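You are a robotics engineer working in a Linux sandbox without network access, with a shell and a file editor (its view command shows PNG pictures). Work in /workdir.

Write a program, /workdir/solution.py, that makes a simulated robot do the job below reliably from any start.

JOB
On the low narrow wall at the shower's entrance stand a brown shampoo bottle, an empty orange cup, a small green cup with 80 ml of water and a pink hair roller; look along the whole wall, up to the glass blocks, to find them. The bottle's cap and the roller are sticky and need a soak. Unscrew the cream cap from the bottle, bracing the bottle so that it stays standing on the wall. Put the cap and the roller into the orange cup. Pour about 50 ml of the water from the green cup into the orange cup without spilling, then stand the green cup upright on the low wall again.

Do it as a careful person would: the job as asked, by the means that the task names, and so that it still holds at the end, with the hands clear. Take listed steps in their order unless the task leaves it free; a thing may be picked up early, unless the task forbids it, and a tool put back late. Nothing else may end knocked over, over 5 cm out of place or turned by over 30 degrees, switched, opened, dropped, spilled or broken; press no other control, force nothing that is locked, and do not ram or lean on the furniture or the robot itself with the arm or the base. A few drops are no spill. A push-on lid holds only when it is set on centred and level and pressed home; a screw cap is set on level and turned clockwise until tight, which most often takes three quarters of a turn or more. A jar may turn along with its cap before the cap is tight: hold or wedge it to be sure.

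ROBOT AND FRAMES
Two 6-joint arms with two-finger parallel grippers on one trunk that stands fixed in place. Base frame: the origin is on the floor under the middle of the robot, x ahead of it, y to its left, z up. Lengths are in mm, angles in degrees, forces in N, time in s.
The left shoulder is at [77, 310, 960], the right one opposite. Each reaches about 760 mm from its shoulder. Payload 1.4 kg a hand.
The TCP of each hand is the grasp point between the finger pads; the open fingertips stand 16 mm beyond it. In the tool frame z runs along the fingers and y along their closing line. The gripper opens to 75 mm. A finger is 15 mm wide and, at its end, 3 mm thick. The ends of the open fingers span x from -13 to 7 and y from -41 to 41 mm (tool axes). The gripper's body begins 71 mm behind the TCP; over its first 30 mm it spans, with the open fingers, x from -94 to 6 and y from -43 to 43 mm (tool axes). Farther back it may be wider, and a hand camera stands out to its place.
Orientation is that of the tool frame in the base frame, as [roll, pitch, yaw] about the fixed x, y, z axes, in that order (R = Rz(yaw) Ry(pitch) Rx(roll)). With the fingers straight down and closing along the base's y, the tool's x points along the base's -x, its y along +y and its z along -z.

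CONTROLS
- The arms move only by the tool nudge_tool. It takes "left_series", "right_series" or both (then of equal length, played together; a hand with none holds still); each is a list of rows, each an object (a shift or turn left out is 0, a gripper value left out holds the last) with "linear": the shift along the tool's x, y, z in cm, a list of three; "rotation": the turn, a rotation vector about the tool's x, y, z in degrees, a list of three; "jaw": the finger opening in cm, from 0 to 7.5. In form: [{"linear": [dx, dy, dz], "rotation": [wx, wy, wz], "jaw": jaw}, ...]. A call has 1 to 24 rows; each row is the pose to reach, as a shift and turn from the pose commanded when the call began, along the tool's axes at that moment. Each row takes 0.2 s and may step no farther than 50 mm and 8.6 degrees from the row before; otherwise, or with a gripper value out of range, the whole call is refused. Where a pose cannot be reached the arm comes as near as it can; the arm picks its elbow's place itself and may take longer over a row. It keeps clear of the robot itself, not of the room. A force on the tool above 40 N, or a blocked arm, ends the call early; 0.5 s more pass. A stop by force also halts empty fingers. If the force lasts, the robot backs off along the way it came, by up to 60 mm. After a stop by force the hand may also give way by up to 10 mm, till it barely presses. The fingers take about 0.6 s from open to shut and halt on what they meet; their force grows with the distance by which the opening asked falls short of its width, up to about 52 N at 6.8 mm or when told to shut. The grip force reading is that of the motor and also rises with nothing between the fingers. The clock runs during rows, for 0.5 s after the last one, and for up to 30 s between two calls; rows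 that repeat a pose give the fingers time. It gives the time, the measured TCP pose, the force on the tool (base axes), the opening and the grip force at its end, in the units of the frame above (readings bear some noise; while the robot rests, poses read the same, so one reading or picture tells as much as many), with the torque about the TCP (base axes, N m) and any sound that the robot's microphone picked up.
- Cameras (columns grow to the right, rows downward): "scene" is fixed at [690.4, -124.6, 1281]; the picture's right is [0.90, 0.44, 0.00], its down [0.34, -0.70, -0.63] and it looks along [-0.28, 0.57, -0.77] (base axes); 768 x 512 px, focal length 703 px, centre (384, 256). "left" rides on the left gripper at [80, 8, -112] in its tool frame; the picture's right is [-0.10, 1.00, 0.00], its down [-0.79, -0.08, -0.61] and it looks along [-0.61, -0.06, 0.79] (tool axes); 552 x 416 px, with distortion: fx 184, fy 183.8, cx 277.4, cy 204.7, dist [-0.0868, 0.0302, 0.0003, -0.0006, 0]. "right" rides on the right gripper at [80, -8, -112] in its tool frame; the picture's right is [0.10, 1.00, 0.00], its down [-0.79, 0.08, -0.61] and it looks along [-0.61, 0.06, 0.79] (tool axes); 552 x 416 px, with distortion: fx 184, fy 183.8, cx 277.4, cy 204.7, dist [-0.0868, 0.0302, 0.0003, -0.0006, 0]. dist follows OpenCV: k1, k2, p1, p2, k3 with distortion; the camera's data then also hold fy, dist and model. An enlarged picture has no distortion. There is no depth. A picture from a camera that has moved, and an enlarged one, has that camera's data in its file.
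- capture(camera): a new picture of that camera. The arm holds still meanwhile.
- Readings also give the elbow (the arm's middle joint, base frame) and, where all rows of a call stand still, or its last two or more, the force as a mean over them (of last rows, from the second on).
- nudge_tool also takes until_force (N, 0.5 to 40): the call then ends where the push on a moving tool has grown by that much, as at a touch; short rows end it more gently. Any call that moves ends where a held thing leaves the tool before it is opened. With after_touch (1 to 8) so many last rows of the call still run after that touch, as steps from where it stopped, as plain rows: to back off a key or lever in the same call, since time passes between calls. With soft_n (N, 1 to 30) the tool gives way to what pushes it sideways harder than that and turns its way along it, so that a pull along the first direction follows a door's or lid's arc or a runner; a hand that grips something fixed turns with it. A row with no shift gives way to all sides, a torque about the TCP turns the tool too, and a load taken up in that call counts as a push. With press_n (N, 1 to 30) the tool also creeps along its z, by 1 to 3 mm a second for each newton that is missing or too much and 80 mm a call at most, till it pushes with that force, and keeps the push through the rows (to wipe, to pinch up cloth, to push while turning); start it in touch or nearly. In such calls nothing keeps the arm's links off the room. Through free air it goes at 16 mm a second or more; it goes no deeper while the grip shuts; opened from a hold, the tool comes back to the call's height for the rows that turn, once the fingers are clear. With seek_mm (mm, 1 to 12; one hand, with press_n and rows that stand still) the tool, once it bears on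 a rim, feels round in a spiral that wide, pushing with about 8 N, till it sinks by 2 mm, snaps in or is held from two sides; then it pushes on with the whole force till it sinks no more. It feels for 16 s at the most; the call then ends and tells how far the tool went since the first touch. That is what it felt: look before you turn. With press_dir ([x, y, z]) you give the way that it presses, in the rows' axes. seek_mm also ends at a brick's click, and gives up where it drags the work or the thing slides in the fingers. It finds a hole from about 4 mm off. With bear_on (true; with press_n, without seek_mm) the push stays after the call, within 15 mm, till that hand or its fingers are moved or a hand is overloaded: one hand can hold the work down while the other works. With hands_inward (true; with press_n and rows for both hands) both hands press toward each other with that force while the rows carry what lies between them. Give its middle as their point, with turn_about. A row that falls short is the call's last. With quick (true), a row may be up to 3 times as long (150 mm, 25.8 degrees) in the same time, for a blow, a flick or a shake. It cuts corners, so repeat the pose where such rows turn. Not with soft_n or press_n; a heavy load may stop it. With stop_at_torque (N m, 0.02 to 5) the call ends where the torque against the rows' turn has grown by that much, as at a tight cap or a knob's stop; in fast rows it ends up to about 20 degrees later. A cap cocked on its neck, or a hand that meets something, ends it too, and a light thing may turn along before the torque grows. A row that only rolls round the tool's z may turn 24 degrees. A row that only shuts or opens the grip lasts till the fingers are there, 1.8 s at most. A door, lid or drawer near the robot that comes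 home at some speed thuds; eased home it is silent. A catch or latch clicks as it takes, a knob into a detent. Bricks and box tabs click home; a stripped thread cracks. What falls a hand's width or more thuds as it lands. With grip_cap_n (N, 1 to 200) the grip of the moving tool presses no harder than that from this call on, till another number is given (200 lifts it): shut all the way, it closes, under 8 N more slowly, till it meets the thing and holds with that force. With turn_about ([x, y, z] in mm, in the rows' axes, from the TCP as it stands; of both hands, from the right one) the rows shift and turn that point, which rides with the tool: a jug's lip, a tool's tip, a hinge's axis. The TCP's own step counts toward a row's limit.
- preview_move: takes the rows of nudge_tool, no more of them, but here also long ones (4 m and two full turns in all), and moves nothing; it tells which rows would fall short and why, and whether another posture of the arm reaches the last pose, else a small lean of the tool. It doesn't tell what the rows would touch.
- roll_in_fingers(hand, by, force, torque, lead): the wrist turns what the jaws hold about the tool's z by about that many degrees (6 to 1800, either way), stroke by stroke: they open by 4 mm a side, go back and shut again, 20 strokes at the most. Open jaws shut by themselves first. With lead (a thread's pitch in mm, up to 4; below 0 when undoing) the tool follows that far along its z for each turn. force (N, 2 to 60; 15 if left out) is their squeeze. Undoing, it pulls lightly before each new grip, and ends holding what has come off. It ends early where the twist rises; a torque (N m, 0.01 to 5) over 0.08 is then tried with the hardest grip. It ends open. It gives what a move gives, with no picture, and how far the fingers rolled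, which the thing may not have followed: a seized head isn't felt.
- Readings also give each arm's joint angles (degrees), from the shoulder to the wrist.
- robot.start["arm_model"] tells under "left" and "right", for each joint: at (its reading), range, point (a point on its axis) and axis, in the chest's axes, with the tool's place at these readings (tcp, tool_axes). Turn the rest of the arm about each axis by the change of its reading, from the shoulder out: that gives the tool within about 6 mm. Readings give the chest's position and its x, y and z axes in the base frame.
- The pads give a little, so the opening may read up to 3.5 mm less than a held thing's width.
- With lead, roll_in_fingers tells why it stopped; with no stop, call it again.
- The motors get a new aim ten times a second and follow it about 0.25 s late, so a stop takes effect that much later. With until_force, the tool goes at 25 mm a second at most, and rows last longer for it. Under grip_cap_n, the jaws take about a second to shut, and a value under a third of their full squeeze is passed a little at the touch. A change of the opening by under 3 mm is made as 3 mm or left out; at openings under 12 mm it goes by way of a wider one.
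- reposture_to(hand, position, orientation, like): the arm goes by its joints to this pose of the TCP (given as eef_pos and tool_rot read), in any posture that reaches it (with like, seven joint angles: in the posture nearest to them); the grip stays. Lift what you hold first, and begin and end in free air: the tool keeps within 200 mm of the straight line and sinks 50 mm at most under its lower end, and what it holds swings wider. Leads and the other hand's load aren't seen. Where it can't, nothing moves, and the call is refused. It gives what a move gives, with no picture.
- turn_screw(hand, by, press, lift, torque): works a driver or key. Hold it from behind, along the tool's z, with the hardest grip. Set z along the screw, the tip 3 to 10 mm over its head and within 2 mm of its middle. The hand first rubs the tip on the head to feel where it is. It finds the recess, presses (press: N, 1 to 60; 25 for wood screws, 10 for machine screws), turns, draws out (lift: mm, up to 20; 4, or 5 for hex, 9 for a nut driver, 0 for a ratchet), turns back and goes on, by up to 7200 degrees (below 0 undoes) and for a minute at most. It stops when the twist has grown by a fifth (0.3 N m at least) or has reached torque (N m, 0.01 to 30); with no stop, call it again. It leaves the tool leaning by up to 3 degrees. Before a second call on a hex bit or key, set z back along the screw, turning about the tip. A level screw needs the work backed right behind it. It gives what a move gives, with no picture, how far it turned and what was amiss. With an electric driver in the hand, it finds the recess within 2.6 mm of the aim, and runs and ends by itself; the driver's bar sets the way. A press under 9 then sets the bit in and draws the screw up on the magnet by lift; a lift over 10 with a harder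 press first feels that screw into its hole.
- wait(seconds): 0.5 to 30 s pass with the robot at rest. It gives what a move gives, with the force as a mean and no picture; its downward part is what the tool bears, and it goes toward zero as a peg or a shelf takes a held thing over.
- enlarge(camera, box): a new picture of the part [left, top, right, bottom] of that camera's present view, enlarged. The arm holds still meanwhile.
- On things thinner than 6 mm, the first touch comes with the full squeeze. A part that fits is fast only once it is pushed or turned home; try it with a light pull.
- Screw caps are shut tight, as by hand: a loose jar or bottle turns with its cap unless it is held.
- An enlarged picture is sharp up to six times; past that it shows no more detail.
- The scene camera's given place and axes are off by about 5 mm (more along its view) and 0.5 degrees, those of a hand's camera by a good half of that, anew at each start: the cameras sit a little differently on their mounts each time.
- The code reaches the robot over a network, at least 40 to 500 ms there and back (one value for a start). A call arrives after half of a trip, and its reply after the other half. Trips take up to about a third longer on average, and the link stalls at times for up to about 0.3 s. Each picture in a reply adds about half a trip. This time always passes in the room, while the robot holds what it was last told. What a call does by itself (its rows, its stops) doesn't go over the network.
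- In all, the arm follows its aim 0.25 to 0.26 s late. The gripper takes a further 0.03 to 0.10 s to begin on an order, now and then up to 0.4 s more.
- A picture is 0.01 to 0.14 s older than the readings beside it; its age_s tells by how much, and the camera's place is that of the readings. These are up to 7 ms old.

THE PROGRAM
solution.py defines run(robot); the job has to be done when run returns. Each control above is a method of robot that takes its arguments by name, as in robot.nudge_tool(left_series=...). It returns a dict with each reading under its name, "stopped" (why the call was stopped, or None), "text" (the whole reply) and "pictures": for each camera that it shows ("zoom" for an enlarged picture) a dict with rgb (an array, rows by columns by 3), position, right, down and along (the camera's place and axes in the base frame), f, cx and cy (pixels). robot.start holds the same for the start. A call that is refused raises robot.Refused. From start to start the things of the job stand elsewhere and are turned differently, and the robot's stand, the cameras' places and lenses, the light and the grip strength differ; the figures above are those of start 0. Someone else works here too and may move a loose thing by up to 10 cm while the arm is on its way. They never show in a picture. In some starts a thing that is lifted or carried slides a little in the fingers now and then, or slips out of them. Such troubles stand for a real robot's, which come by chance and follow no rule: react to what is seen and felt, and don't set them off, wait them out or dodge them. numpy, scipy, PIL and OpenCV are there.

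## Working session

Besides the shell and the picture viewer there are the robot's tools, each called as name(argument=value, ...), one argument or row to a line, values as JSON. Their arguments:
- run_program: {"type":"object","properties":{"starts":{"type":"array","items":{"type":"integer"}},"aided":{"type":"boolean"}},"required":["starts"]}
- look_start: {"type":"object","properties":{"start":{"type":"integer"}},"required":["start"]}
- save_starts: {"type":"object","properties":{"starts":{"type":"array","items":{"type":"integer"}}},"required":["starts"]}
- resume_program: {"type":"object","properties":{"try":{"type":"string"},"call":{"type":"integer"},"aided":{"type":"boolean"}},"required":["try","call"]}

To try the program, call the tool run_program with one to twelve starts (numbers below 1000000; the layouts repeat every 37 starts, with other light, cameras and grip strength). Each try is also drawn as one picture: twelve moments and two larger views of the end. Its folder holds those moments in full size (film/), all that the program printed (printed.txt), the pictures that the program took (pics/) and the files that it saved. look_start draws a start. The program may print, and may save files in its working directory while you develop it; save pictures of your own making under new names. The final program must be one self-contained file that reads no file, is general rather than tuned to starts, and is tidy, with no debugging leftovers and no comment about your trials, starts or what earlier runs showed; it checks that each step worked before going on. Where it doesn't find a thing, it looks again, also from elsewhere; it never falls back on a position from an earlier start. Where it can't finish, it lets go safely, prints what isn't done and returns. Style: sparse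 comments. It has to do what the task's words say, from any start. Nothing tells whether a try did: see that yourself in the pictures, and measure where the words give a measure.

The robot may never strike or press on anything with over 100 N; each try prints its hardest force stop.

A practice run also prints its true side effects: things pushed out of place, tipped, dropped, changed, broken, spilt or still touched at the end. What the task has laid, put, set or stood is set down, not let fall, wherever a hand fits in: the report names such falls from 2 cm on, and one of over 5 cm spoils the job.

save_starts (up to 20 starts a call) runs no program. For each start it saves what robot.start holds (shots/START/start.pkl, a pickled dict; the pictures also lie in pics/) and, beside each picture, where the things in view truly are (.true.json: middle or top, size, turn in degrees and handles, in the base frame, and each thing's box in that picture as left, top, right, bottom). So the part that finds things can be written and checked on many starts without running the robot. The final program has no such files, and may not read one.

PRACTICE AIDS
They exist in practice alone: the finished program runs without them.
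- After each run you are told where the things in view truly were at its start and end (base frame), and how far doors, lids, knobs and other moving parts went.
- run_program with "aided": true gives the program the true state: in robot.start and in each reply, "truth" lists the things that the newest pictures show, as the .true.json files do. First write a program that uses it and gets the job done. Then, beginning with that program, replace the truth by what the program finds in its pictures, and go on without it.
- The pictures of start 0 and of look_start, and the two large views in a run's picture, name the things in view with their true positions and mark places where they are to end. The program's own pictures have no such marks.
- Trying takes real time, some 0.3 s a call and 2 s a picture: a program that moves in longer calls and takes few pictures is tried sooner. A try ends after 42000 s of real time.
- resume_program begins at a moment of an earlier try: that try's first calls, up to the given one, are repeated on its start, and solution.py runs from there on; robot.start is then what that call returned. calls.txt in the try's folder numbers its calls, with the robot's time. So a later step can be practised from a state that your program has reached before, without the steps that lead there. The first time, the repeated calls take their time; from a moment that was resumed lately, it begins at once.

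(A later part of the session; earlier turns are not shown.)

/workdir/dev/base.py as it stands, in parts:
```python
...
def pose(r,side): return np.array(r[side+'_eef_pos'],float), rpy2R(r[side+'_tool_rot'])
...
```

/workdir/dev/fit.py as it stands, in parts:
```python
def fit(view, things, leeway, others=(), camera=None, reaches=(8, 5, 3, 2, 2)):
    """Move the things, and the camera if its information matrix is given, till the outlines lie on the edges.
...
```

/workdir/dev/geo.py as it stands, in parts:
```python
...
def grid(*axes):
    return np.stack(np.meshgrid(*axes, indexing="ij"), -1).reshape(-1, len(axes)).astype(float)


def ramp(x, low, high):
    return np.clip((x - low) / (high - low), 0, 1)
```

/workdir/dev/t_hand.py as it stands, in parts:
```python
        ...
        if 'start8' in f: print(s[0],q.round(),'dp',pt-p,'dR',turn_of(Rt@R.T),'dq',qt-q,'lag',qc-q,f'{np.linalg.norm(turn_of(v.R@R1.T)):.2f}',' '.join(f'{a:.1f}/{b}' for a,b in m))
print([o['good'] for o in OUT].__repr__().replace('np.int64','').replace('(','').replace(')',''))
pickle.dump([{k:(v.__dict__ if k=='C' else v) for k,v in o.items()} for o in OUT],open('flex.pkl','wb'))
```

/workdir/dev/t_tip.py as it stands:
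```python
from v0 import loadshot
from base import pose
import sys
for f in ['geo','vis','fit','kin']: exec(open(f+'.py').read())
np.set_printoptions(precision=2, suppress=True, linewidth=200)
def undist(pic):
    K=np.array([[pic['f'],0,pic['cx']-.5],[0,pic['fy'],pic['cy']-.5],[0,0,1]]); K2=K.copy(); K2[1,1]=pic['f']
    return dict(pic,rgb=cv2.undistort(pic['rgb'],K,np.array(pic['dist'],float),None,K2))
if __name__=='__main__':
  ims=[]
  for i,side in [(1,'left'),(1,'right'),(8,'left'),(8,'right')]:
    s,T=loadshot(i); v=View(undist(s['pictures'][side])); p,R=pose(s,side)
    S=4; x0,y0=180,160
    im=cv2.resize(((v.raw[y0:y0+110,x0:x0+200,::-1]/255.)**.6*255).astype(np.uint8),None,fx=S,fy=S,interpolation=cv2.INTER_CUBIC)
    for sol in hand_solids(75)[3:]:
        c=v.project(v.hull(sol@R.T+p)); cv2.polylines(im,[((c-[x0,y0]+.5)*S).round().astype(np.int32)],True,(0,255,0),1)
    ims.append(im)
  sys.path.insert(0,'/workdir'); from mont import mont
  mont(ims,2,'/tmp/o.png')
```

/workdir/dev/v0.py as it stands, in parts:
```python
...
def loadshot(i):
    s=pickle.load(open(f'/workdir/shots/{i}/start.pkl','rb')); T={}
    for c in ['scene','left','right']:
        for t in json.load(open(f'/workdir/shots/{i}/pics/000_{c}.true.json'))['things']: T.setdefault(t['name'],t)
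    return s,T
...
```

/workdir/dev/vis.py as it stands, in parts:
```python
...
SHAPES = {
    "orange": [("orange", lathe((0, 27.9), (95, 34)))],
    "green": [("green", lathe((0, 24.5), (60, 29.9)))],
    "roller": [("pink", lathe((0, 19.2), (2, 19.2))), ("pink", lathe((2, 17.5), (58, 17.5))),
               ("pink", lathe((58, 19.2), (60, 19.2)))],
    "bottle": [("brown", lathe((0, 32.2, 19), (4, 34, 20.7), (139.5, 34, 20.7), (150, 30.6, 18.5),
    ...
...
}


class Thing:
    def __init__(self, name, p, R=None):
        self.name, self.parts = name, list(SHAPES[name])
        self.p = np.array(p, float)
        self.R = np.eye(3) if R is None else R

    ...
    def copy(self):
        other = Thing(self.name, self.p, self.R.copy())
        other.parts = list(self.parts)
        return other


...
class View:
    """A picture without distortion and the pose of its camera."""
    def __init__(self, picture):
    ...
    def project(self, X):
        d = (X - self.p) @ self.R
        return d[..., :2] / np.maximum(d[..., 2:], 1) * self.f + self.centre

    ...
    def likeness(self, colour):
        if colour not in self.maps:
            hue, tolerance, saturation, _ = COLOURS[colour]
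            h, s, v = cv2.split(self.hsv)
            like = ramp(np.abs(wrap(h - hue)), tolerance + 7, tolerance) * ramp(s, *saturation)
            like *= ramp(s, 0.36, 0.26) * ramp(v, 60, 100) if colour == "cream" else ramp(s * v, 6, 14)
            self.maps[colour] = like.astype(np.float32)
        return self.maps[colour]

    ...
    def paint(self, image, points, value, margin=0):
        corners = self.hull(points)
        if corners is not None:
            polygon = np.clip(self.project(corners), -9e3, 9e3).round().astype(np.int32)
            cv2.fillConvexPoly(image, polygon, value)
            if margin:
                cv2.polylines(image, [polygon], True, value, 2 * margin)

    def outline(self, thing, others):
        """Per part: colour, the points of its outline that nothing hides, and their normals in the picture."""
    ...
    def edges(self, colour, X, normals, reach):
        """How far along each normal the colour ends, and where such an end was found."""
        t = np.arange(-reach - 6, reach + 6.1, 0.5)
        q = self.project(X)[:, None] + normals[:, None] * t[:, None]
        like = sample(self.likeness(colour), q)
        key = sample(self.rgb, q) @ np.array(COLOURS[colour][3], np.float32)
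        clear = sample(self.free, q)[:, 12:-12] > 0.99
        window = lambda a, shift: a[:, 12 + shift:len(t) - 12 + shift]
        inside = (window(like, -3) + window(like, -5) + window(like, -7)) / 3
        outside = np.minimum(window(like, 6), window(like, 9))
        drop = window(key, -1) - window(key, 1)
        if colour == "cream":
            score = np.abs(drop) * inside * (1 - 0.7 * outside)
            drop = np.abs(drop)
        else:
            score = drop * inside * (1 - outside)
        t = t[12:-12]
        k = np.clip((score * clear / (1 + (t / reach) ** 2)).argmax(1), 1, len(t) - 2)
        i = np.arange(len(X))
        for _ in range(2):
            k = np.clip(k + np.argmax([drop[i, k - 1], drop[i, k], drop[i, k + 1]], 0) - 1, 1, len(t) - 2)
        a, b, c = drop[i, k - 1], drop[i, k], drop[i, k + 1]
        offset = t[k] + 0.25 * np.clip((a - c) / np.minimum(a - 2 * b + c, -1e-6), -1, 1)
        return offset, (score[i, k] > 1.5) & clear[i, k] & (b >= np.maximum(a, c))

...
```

View /tmp/o.png

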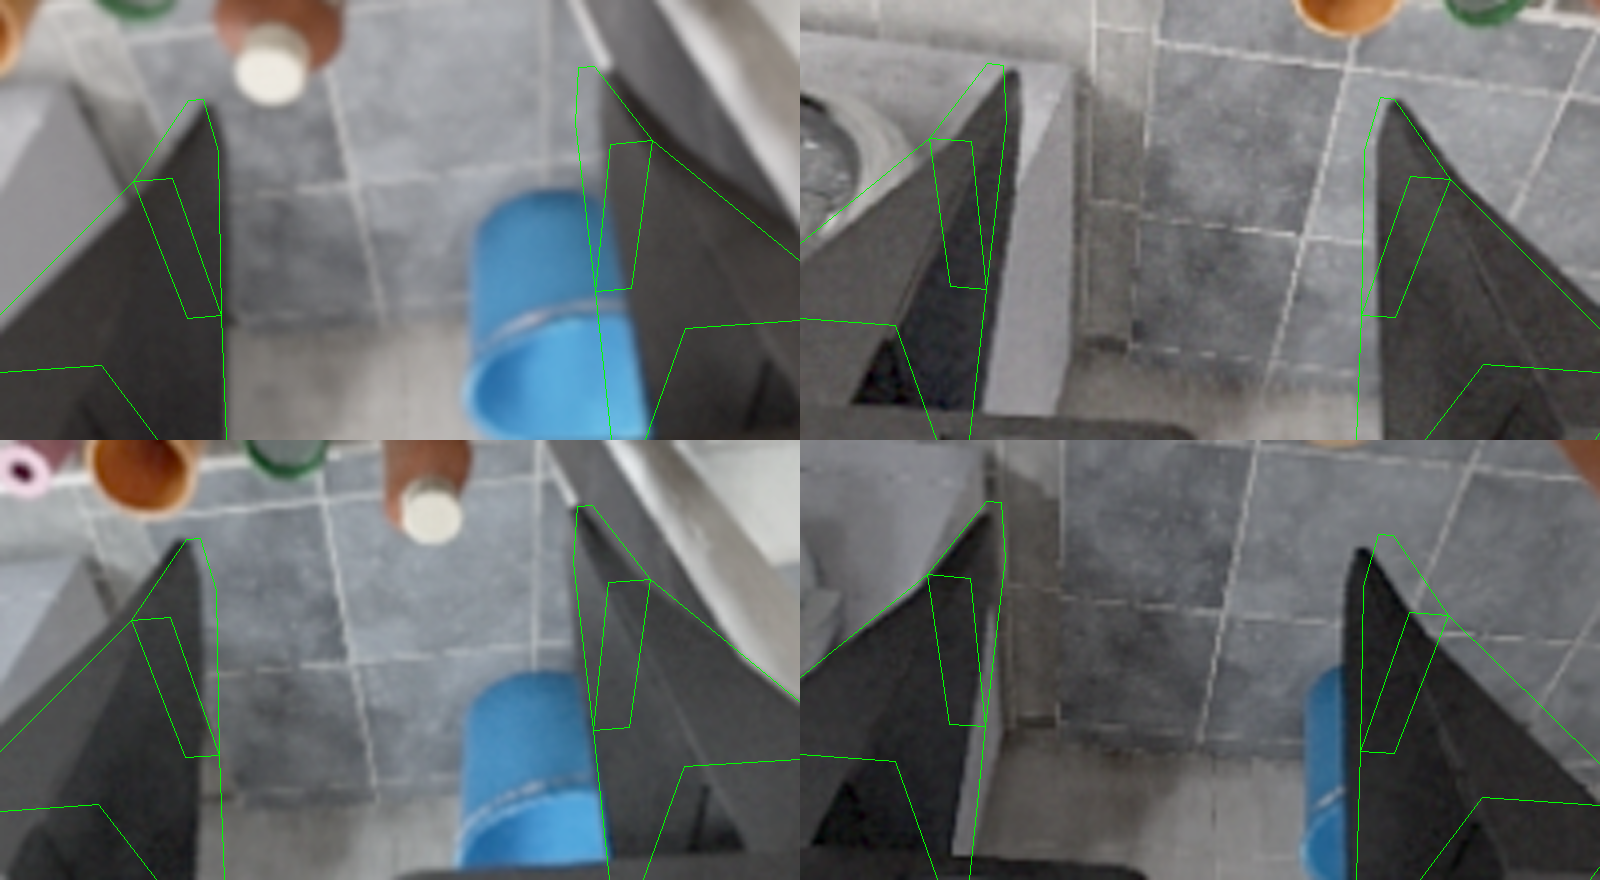

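```bash
cd /workdir/dev && python3 - <<'E'
s=open('vis.py').read()
s=s.replace('''    "cream": (52, 30, (0.005, 0.025), (0.3, 0.5, 0)),
''','''    "cream": (52, 30, (0.005, 0.025), (0.3, 0.5, 0)),
    "dark": (0, 180, (-2, -1), (-0.3, -0.5, -0.2)),
''')
s=s.replace('''            like *= ramp(s, 0.36, 0.26) * ramp(v, 60, 100) if colour == "cream" else ramp(s * v, 6, 14)
''','''            if colour == "cream":
                like *= ramp(s, 0.36, 0.26) * ramp(v, 60, 100)
            else:
                like *= ramp(v, 130, 40) if colour == "dark" else ramp(s * v, 6, 14)
''')
s=s.replace('''        if colour == "cream":
            score = np.abs(drop) * inside * (1 - 0.7 * outside)
            drop = np.abs(drop)
        else:
            score = drop * inside * (1 - outside)
''','''        if colour == "cream":
            drop = np.abs(drop)
        score = drop * inside * (1 - outside * (0.7 if colour in ("cream", "dark") else 1))
''')
s=s.replace('''    def __init__(self, name, p, R=None):
        self.name, self.parts = name, list(SHAPES[name])''','''    def __init__(self, name, p, R=None, parts=None):
        self.name, self.parts = name, list(parts or SHAPES[name])''')
s=s.replace('''        other = Thing(self.name, self.p, self.R.copy())
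        other.parts = list(self.parts)
        return other
''','''        return Thing(self.name, self.p, self.R.copy(), self.parts)
''')
open('vis.py','w').write(s)
E
cat > t_tip2.py <<'E'
from t_tip import *
from scipy.optimize import least_squares
def mk(a):
    out=[]
    for side in (1,-1):
        for prof in ([(6.5,16,a[0],a[1]),(-6.5,16,a[0],a[1]),(6.5,-12,a[2],a[3]),(-31,-12,a[2],a[3])],[(6.5,-12,a[2],a[3]),(-31,-12,a[2],a[3]),(6.5,-40,a[4],a[5]),(-58,-40,a[4],a[5])]):
            out.append(('dark',np.array([(x,side*(37.5+y),z) for x,z,i,o in prof for y in (i,o)])))
    return out
a=np.array([0,2.5,0.5,7,1.5,18.]); VS=[]
for i in range(40):
    s,T=loadshot(i)
    for side in ('left','right'):
        v=View(undist(s['pictures'][side])); p,R=pose(s,side); v.p=R.T@(v.p-p); v.R=R.T@v.R
        v.paint(v.free,grid((-94,6.5),(-70,70),(-90,-37)),0,0); VS.append((v,Thing('f',[0,0,0],None,mk(a))))
for it in range(3):
    E=[];M=[];Q=[]
    for v,th in VS:
        th.parts=mk(a); m=fit(v,[th],[[4,4,4,0,0,0]],reaches=(8,6,4,3,2,2) if it==0 else (3,2,2))[0]; E.append(th.p); M.append(m[0])
        if m[0]>.55:
            for col,X,n in v.outline(th,[]):
                o,ok=v.edges(col,X,n,2); Q.append((v,th,(X-th.p)[ok],n[ok],o[ok]))
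    E=np.array(E); M=np.array(M); print(a,E[M>.55].mean(0),E[M>.55].std(0),np.percentile(M,[5,25,50,75]))
    X=np.vstack([q[2] for q in Q]); 
    dy=np.concatenate([o/(((v.project(X_+th.p+np.sign(X_[:,1:2])*[0,1,0])-v.project(X_+th.p))*n).sum(1)) for v,th,X_,n,o in Q]); outer=np.concatenate([(((v.project(X_+th.p+np.sign(X_[:,1:2])*[0,1,0])-v.project(X_+th.p))*n).sum(1))>0 for v,th,X_,n,o in Q])
    if it==2:
        for z in range(-38,18,4): print(z,[ (np.median(dy[m]).round(2),m.sum()) for m in [(abs(X[:,2]-z)<2)&(outer==k)&(abs(dy)<3) for k in (0,1)] if m.any()].__repr__().replace('np.float64','').replace('np.int64',''))
    for k in (0,1):
        m=(outer==k)&(abs(dy)<2)&(X[:,2]<14); B=np.stack([np.interp(X[m,2],[-40,-12,16],e) for e in np.eye(3)[::-1]],1); a[k::2]+=np.linalg.lstsq(B,dy[m],rcond=None)[0]
for i in (1,17,18,29,8): print(i,-E[2*i],-E[2*i+1],M[2*i:2*i+2])
E
python3 t_tip2.py
```

```text
[ 0.   2.5  0.5  7.   1.5 18. ] [ 0.42 -0.12 -0.53] [2.58 2.   2.8 ] [0.8  0.91 0.96 0.99]
[ 0.05  1.85  0.49  6.94  1.5  18.58] [ 0.41 -0.12 -0.61] [2.63 2.02 2.91] [0.82 0.91 0.96 0.99]
[ 0.03  1.82  0.48  6.95  1.5  18.68] [ 0.42 -0.12 -0.73] [2.64 2.02 2.92] [0.81 0.92 0.96 0.99]
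-38 [((0.05), (82))]
-34 [((0.04), (232))]
-30 [((0.03), (302))]
-26 [((0.0), (328))]
-22 [((0.01), (329))]
-18 [((0.02), (337))]
-14 [((0.06), (318))]
-10 [((-0.02), (163))]
-6 [((0.12), (79)), ((-0.04), (180))]
-2 [((0.05), (297)), ((-0.0), (190))]
2 [((-0.1), (333)), ((-0.0), (206))]
6 [((-0.05), (315)), ((0.02), (214))]
10 [((0.01), (329)), ((0.03), (196))]
14 [((0.07), (703)), ((-0.08), (195))]
1 [-2.18 -3.74  3.95] [ 0.71 -3.28 -2.12] [0.95 0.97]
17 [-0.22  0.64  1.12] [-1.03 -0.18 -2.12] [0.95 0.81]
18 [-3.12 -0.15  5.46] [-3.65 -0.44  5.68] [0.99 0.91]
29 [-0.22  0.4  -2.  ] [ 1.43 -0.48  3.77] [0.84 0.99]
8 [-1.79  2.06  0.89] [ 4.36  2.8  -3.4 ] [0.85 0.93]
```

```bash
cd /workdir && ls dev runs && cat dev/geo.py dev/vis.py
```

```text
dev:
base.py
e1.py
e2.py
e3.py
e4.py
fit.py
flex.pkl
geo.py
kin.py
shapefit.py
t_dbg.py
t_find.py
t_flex.py
t_flex2.py
t_hand.py
t_tip.py
t_tip2.py
v0.py
vis.py

runs:
003_start1
004_start17
005_start1
006_start1
006_start17
006_start18
006_start29
006_start8
import functools
import itertools

import cv2
import numpy as np
from scipy.spatial import ConvexHull, cKDTree
from scipy.spatial.transform import Rotation

UP = np.array([0.0, 0.0, 1.0])


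class Trouble(Exception):
    """A step that could not be done."""


def unit(v):
    v = np.asarray(v, float)
    return v / np.linalg.norm(v, axis=-1, keepdims=True)


def turn(vector):
    return cv2.Rodrigues(np.radians(np.asarray(vector, float)))[0]


def turn_of(R):
    return Rotation.from_matrix(R).as_rotvec(degrees=True)


def upright(columns):
    u, _, vt = np.linalg.svd(np.column_stack(columns))
    return u @ vt


def bearing(v):
    return np.degrees(np.arctan2(v[1], v[0]))


def wrap(angle, period=360.0):
    return (angle + period / 2) % period - period / 2


def grid(*axes):
    return np.stack(np.meshgrid(*axes, indexing="ij"), -1).reshape(-1, len(axes)).astype(float)


def ramp(x, low, high):
    return np.clip((x - low) / (high - low), 0, 1)


def lathe(*rings, power=2.0):
    """Corner points of a convex solid; a ring is (height, radius) or (height, half length, half width)."""
    t = np.linspace(0, 2 * np.pi, 32, endpoint=False)
    c, s = (np.sign(w) * np.abs(w) ** (2 / power) for w in (np.cos(t), np.sin(t)))
    return np.vstack([np.c_[r[1] * c, r[-1] * s, np.full(32, float(r[0]))] for r in rings])


SHAPES = {
    "orange": [("orange", lathe((0, 27.9), (95, 34)))],
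    "green": [("green", lathe((0, 24.5), (60, 29.9)))],
    "roller": [("pink", lathe((0, 19.2), (2, 19.2))), ("pink", lathe((2, 17.5), (58, 17.5))),
               ("pink", lathe((58, 19.2), (60, 19.2)))],
    "bottle": [("brown", lathe((0, 32.2, 19), (4, 34, 20.7), (139.5, 34, 20.7), (150, 30.6, 18.5),
                               (158, 23.6, 14), power=2.3)),
               ("cream", lathe((164.6, 15.5), (183.4, 15.5), (185.4, 14)))],
}

# Hue, hue tolerance, saturation ramp, and a channel mix that drops at the outline.
COLOURS = {
    "orange": (28, 11, (0.3, 0.5), (1, 0, -1)),
    "brown": (13, 8, (0.3, 0.5), (1, -0.6, -0.4)),
    "green": (130, 25, (0.18, 0.32), (-0.6, 1, -0.4)),
    "pink": (322, 30, (0.05, 0.11), (0.55, -1, 0.45)),
    "cream": (52, 30, (0.005, 0.025), (0.3, 0.5, 0)),
    "dark": (0, 180, (-2, -1), (-0.3, -0.5, -0.2)),
}


class Thing:
    def __init__(self, name, p, R=None, parts=None):
        self.name, self.parts = name, list(parts or SHAPES[name])
        self.p = np.array(p, float)
        self.R = np.eye(3) if R is None else R

    def solids(self):
        return [(colour, points @ self.R.T + self.p) for colour, points in self.parts]

    def copy(self):
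        return Thing(self.name, self.p, self.R.copy(), self.parts)


def sample(image, q, border=cv2.BORDER_CONSTANT):
    flat = np.nan_to_num(np.clip(q.reshape(-1, 2), -9e3, 9e3)).astype(np.float32)
    count = len(flat)
    flat = np.vstack([flat, np.zeros((-count % 1024, 2), np.float32)]).reshape(-1, 1024, 2)
    out = cv2.remap(image, flat, None, cv2.INTER_LINEAR, borderMode=border)
    return out.reshape(-1, *image.shape[2:])[:count].reshape(q.shape[:-1] + image.shape[2:])


class View:
    """A picture without distortion and the pose of its camera."""

    def __init__(self, picture):
        self.raw = np.ascontiguousarray(picture["rgb"])
        self.f = picture["f"]
        self.centre = np.array([picture["cx"], picture["cy"]]) - 0.5
        self.p = np.array(picture["position"], float)
        self.R = upright([picture["right"], picture["down"], picture["along"]])
        rgb = self.raw.astype(np.float32)
        grey = rgb.mean(2)
        plain = (grey > 40) & (grey < 235) & (np.ptp(rgb, axis=2) < 0.22 * grey)
        cast = np.median(rgb[plain] / grey[plain, None], axis=0) if plain.sum() > 500 else 1
        cast = 1 + (cast - 1) * ramp(rgb.max(2, keepdims=True), 255, 200)
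        self.rgb = cv2.GaussianBlur((rgb / cast).astype(np.float32), (0, 0), 0.7)
        self.hsv = cv2.cvtColor(self.rgb, cv2.COLOR_RGB2HSV)
        self.free = np.zeros(grey.shape, np.float32)
        self.free[2:-2, 2:-2] = 1
        self.maps = {}

    def project(self, X):
        d = (X - self.p) @ self.R
        return d[..., :2] / np.maximum(d[..., 2:], 1) * self.f + self.centre

    def rays(self, q):
        return np.c_[(q - self.centre) / self.f, np.ones(len(q))]

    def likeness(self, colour):
        if colour not in self.maps:
            hue, tolerance, saturation, _ = COLOURS[colour]
            h, s, v = cv2.split(self.hsv)
            like = ramp(np.abs(wrap(h - hue)), tolerance + 7, tolerance) * ramp(s, *saturation)
            if colour == "cream":
                like *= ramp(s, 0.36, 0.26) * ramp(v, 60, 100)
            else:
                like *= ramp(v, 130, 40) if colour == "dark" else ramp(s * v, 6, 14)
            self.maps[colour] = like.astype(np.float32)
        return self.maps[colour]

    def hull(self, points):
        """Corners of a solid's outline, or None if it is not ahead of the camera."""
        points = points[(points - self.p) @ self.R[:, 2] > 8]
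        if len(points) < 4:
            return None
        return points[cv2.convexHull(self.project(points).astype(np.float32), returnPoints=False)[:, 0]]

    def paint(self, image, points, value, margin=0):
        corners = self.hull(points)
        if corners is not None:
            polygon = np.clip(self.project(corners), -9e3, 9e3).round().astype(np.int32)
            cv2.fillConvexPoly(image, polygon, value)
            if margin:
                cv2.polylines(image, [polygon], True, value, 2 * margin)

    def outline(self, thing, others):
        """Per part: colour, the points of its outline that nothing hides, and their normals in the picture."""
        shown = self.free.copy()
        distance = lambda t: np.linalg.norm((t.p - self.p)[:2])
        for other in others:
            if other.name != thing.name and distance(other) < distance(thing):
                for _, points in other.solids():
                    self.paint(shown, points, 0, 2)
        solids = thing.solids()
        found = []
        for i, (colour, points) in enumerate(solids):
            corners = self.hull(points)
            if corners is None or ((points - self.p) @ self.R[:, 2]).min() < 20:
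                continue
            corners = np.vstack([corners, corners[:1]])
            steps = np.diff(self.project(corners), axis=0)
            run = np.r_[0, np.cumsum(np.hypot(*steps.T) + 1e-6)]
            at = np.linspace(0, run[-1], int(np.clip(run[-1] / 3, 16, 110)), endpoint=False)
            k = np.searchsorted(run, at, "right") - 1
            X = corners[k] + (corners[k + 1] - corners[k]) * ((at - run[k]) / np.diff(run)[k])[:, None]
            normals = unit(steps[k] + 1e-9) @ np.array([[0, -1], [1, 0]])
            seen = shown.copy()
            for j, (other_colour, other_points) in enumerate(solids):
                if j != i and colour != "cream":
                    self.paint(seen, other_points, 0, 2 if other_colour == "cream" else 0)
            keep = sample(seen, self.project(X) + normals) > 0.99
            if keep.any():
                found.append((colour, X[keep], normals[keep]))
        return found

    def edges(self, colour, X, normals, reach):
        """How far along each normal the colour ends, and where such an end was found."""
        t = np.arange(-reach - 6, reach + 6.1, 0.5)
        q = self.project(X)[:, None] + normals[:, None] * t[:, None]
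        like = sample(self.likeness(colour), q)
        key = sample(self.rgb, q) @ np.array(COLOURS[colour][3], np.float32)
        clear = sample(self.free, q)[:, 12:-12] > 0.99
        window = lambda a, shift: a[:, 12 + shift:len(t) - 12 + shift]
        inside = (window(like, -3) + window(like, -5) + window(like, -7)) / 3
        outside = np.minimum(window(like, 6), window(like, 9))
        drop = window(key, -1) - window(key, 1)
        if colour == "cream":
            drop = np.abs(drop)
        score = drop * inside * (1 - outside * (0.7 if colour in ("cream", "dark") else 1))
        t = t[12:-12]
        k = np.clip((score * clear / (1 + (t / reach) ** 2)).argmax(1), 1, len(t) - 2)
        i = np.arange(len(X))
        for _ in range(2):
            k = np.clip(k + np.argmax([drop[i, k - 1], drop[i, k], drop[i, k + 1]], 0) - 1, 1, len(t) - 2)
        a, b, c = drop[i, k - 1], drop[i, k], drop[i, k + 1]
        offset = t[k] + 0.25 * np.clip((a - c) / np.minimum(a - 2 * b + c, -1e-6), -1, 1)
        return offset, (score[i, k] > 1.5) & clear[i, k] & (b >= np.maximum(a, c))

    def align(self, room, scales):
        """Turn the camera till the straight edges in view run along the room's axes."""
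        lines = cv2.createLineSegmentDetector().detect(cv2.cvtColor(self.raw, cv2.COLOR_RGB2GRAY))[0]
        if lines is None:
            return np.zeros((3, 3))
        a, b = lines[:, 0, :2].astype(float), lines[:, 0, 2:].astype(float)
        length = np.hypot(*(a - b).T)
        keep = (length > 14) & (sample(self.free, (a + b) / 2) > 0.5)
        a, b, noise = self.rays(a[keep]), self.rays(b[keep]), np.hypot(0.15, 12 / length[keep])
        normal, middle, i = unit(np.cross(a, b)), unit(a + b), np.arange(len(a))
        for scale in np.repeat(scales, 2):
            axes = self.R.T @ room
            sine = np.sqrt(np.maximum(1 - (middle @ axes) ** 2, 0.02))
            errors = np.degrees(normal @ axes / sine)
            k = np.abs(errors).argmin(1)
            J = np.cross(normal @ self.R.T, room.T[k]) / sine[i, k][:, None]
            w = 1 / noise ** 2 / (1 + (errors[i, k] / np.hypot(scale, noise)) ** 2) ** 2
            information = J.T @ (J * w[:, None])
            self.R = turn(-np.linalg.solve(information + np.eye(3), J.T @ (w * errors[i, k]))) @ self.R
        return information


SIZES = {"orange": ("orange", 28, 34, 95), "green": ("green", 25, 30, 60), "roller": ("pink", 17, 20, 60),
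         "bottle": ("brown", 20, 34, 150)}
```

```bash
cd /workdir && cat dev/fit.py dev/kin.py
```

```text
def fit(view, things, leeway, others=(), camera=None, reaches=(8, 5, 3, 2, 2)):
    """Move the things, and the camera if its information matrix is given, till the outlines lie on the edges.

    leeway holds for each thing how far it may shift (mm) and turn (degrees).
    Returns for each thing the share of its outline that matches, and the number of matching points.
    """
    size = 6 * len(things) + 6
    prior = np.diag(np.r_[np.full(6, 1e8), 1 / np.maximum(np.ravel(leeway), 1e-4) ** 2])
    if camera is not None:
        prior[:6, :6] = camera
    moved = np.zeros(size)
    for reach in reaches:
        H, g, matches = prior.copy(), -prior @ moved, []
        for i, thing in enumerate(things):
            hits = total = 0
            scale = view.f / np.linalg.norm(thing.p + 40 * UP - view.p)
            for colour, X, normals in view.outline(thing, [*things, *others]):
                offset, found = view.edges(colour, X, normals, max(reach, reach * scale))
                d = (X - view.p) @ view.R
                slope = np.c_[normals, -(normals * d[:, :2]).sum(1) / d[:, 2]] * view.f / d[:, 2:] @ view.R.T
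                J = np.zeros((len(X), size))
                J[:, :6] = -np.c_[slope, np.radians(np.cross(X - view.p, slope))]
                J[:, 6 * i + 6:6 * i + 12] = np.c_[slope, np.radians(np.cross(X - thing.p, slope))]
                noise = 0.35 + 0.3 * scale
                w = found / (1 + (offset / (noise * reach / 1.5)) ** 2) / noise ** 2 / 3
                H += J.T @ (J * w[:, None])
                g += J.T @ (w * offset)
                hits, total = hits + np.sum(found & (np.abs(offset) < 2 * noise)), total + len(X)
            matches.append((hits / max(total, 1), hits))
        step = np.linalg.solve(H, g)
        moved += step
        for body, change in zip([view, *things], step.reshape(-1, 6)):
            body.p, body.R = body.p + change[:3], turn(change[3:]) @ body.R
    return matches


def resemblance(view, name, spots):
    """How much the picture looks like that thing standing at each of the spots."""
    colour, narrow, wide, height = SIZES[name]
    side = unit(np.cross(UP, spots - view.p))[:, None]
    rise = np.linspace(0.05, 0.95, 5)[:, None] * height * UP
    like = view.likeness(colour)
    seen = lambda across: sample(like, view.project(spots[:, None] + rise + across * side)).mean(1)
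    inside = sum(seen(k * narrow) for k in (-0.85, -0.4, 0.4, 0.85)) / 4
    score = inside - 0.4 * (seen(wide + 7) + seen(-wide - 7))
    if name == "bottle":
        score += 0.2 * sample(view.likeness("cream"), view.project(spots + 178 * UP)) * (inside > 0.1)
    return score


def find(view, model, spots, others=()):
    """The best match for a thing among the spots, or None."""
    score = resemblance(view, model.name, spots)
    best, best_share = None, 0.5
    for _ in range(4):
        k = score.argmax()
        if score[k] < 0.12 or best_share > 0.75:
            break
        score[np.linalg.norm(spots - spots[k], axis=1) < 25] = 0
        for yaw in range(0, 180, 30) if model.name == "bottle" else [0]:
            thing = model.copy()
            thing.p, thing.R = spots[k].copy(), turn(yaw * UP) @ thing.R
            share, hits = fit(view, [thing], [standing(thing, 30)], others, reaches=(12, 8, 5, 3, 2, 2))[0]
            if share > best_share and hits >= 18:
                best, best_share = thing, share
    return best


def standing(thing, shift):
    return [shift, shift, 0, 0, 0, 2 * shift * (thing.name == "bottle")]


def hand_solids(opening):
    """Convex pieces of the hand in its tool frame."""
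    block = lambda x, y, z: grid(x, y, z)
    solids = [block((-94, 6.5), (-43, 43), (-86, -62)), block((-94, -72), (-12, 12), (-107, -86)),
              lathe((-192, 29), (-86, 29)) + [-44.5, 0, 0]]
    for side in (1, -1):
        for profile in ([(6.5, 16, 3), (-6.5, 16, 3), (6.5, -10, 7), (-29, -10, 7)],
                        [(6.5, -10, 7), (-29, -10, 7), (6.5, -50, 22), (-68, -50, 22)],
                        [(6.5, -50, 22), (-58, -40, 18), (-94, -52, 22), (-94, -70, 22), (6.5, -70, 22)]):
            solids.append(np.array([(x, side * (opening / 2 + k * thick), z)
                                    for x, z, thick in profile for k in (0, 1)]))
    return solids


@functools.lru_cache
def hand_points(opening):
    """Points strewn over the hand's surface, with its camera."""
    points = []
    for solid in hand_solids(opening) + [grid((68, 100), (-19, 19), (-134, -101)), grid((-15, 70), (-12, 12), (-124, -114))]:
        hull = ConvexHull(solid)
        for corners in solid[hull.simplices]:
            n = int(np.linalg.norm(corners - np.roll(corners, 1, 0), axis=1).max() / 8) + 1
            points += [np.array([i, j, n - i - j]) @ corners / n for i in range(n + 1) for j in range(n + 1 - i)]
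    points = np.array(points)
    cell = np.where(points[:, 2:] > -30, 5, 13)
    order = np.argsort(-np.linalg.norm(points - [-25, 0, -60], axis=1))
    return points[order][np.unique(np.c_[np.floor(points / cell), cell][order], axis=0, return_index=True)[1]]


class Chain:
    """Closed-form kinematics. The angles are heading, shoulder, elbow, wrist pitch, wrist swing and roll."""

    def __init__(self, model, chest):
        at, point = model["at"], np.array(model["point"]) + chest
        axes = np.array(model["tool_axes"])
        self.base = np.r_[point[0, :2], point[1, 2]]
        self.lead = np.linalg.norm(point[1] - self.base)
        self.upper = np.linalg.norm(point[3] - point[1])
        fore = point[4] - point[3]
        self.fore = np.linalg.norm(fore)
        self.crook = at[1] + at[3] - np.degrees(np.arccos(fore[2] / self.fore))
        swing_axis = np.array(model["axis"][5])
        wrist = point[5] + swing_axis * ((point[4] - point[5]) @ swing_axis)
        self.wrist = np.linalg.norm(wrist - point[4])
        self.tool = axes @ (np.array(model["tcp"]) + chest - wrist) * [1, 0, 1]
        span = np.array(model["range"])
        self.low = np.r_[-110, span[1, 0], self.crook, span[4, 0], span[5, 0] - 90, span[6, 0]]
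        self.high = np.r_[110, span[1, 1], span[3, 1], span[4, 1], span[5, 1] - 90, span[6, 1]]

    @staticmethod
    def plane(heading):
        ahead = np.stack([np.cos(heading), np.sin(heading), 0 * heading], -1)
        return ahead, np.cross(UP, ahead), lambda a: ahead * np.sin(a)[..., None] + UP * np.cos(a)[..., None]

    def forward(self, q):
        """Tool position and axes, and the joints' places and axes."""
        heading, shoulder, elbow, pitch, swing, roll = np.moveaxis(np.radians(q), -1, 0)
        ahead, left, along = self.plane(heading)
        S = self.base + self.lead * ahead
        E = S + self.upper * along(shoulder)
        K = E + self.fore * along(shoulder + elbow - np.radians(self.crook))
        d, n = along(shoulder + elbow + pitch), along(shoulder + elbow + pitch + np.pi / 2)
        W = K + self.wrist * d
        z = d * np.cos(swing)[..., None] + left * np.sin(swing)[..., None]
        x = n * np.cos(roll)[..., None] + np.cross(z, n) * np.sin(roll)[..., None]
        R = np.stack([x, np.cross(z, x), z], -1)
        places = np.stack([self.base + 0 * S, S, E, K, W, W], -2)
        return W + R @ self.tool, R, places, np.stack([UP + 0 * S, left, left, left, n, z], -2)

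    def inverse(self, p, R):
        """The angles for tool poses, and by how many degrees they keep inside their ranges."""
        W = p - R @ self.tool - self.base
        heading = np.arctan2(W[..., 1], W[..., 0])
        ahead, left, along = self.plane(heading)
        x, z = R[..., 0], R[..., 2]
        dot = lambda a, b: (a * b).sum(-1)
        swing = np.arcsin(np.clip(dot(z, left), -1, 1))
        tilt = np.pi + np.arctan2(-dot(z, ahead), -z[..., 2])
        n = along(tilt + np.pi / 2)
        roll = np.arctan2(dot(x, np.cross(z, n)), dot(x, n))
        K = W - self.wrist * along(tilt) - self.lead * ahead
        cosine = (dot(K, K) - self.upper ** 2 - self.fore ** 2) / (2 * self.upper * self.fore)
        bend = np.arccos(np.clip(cosine, -1, 1))
        shoulder = np.arctan2(dot(K, ahead), K[..., 2]) - np.arctan2(
            self.fore * np.sin(bend), self.upper + self.fore * np.cos(bend))
        elbow = bend + np.radians(self.crook)
        q = np.degrees(np.stack([heading, shoulder, elbow, tilt - shoulder - elbow, swing, roll], -1))
        room = np.minimum(q - self.low - [0, 0, 12, 0, 0, 0], self.high - q).min(-1)
        return q, room - 200 * np.maximum(cosine - 1, 0)

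    def links(self, q):
        """Centres and radii of balls that fill the arm's links."""
        _, _, places, axes = self.forward(q)
        S, E, K, W = (places[..., i, :] for i in (1, 2, 3, 4))
        back = axes[..., 4, :]
        knee = E - 60 * np.cross(axes[..., 1, :], unit(K - E))
        balls = [(S + k * (E - S), 30) for k in np.linspace(0.2, 0.9, 8)] + [(E, 40), (knee, 40)]
        balls += [(knee + k * (K - knee), 32) for k in np.linspace(0.15, 0.85, 6)]
        balls += [(K, 42), (K - 40 * back, 32), ((K + W) / 2 - 45 * back, 32), (W - 45 * back, 35)]
        return np.stack([b[0] for b in balls], -2), np.array([b[1] for b in balls], float)


def box_distance(X, low, high):
    d = np.maximum(np.array(low) - X, X - np.array(high))
    return np.linalg.norm(np.maximum(d, 0), axis=-1) + np.minimum(d.max(-1), 0)


def aim(heading, pitch, roll=0.0):
    """Tool axes with the fingers pointing toward heading, pitch degrees below level, the camera underneath."""
    angles = np.stack(np.broadcast_arrays(heading, 90.0 + np.asarray(pitch), roll), -1)
    return Rotation.from_euler("ZYZ", angles.reshape(-1, 3), degrees=True).as_matrix().reshape(
        angles.shape[:-1] + (3, 3))
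```

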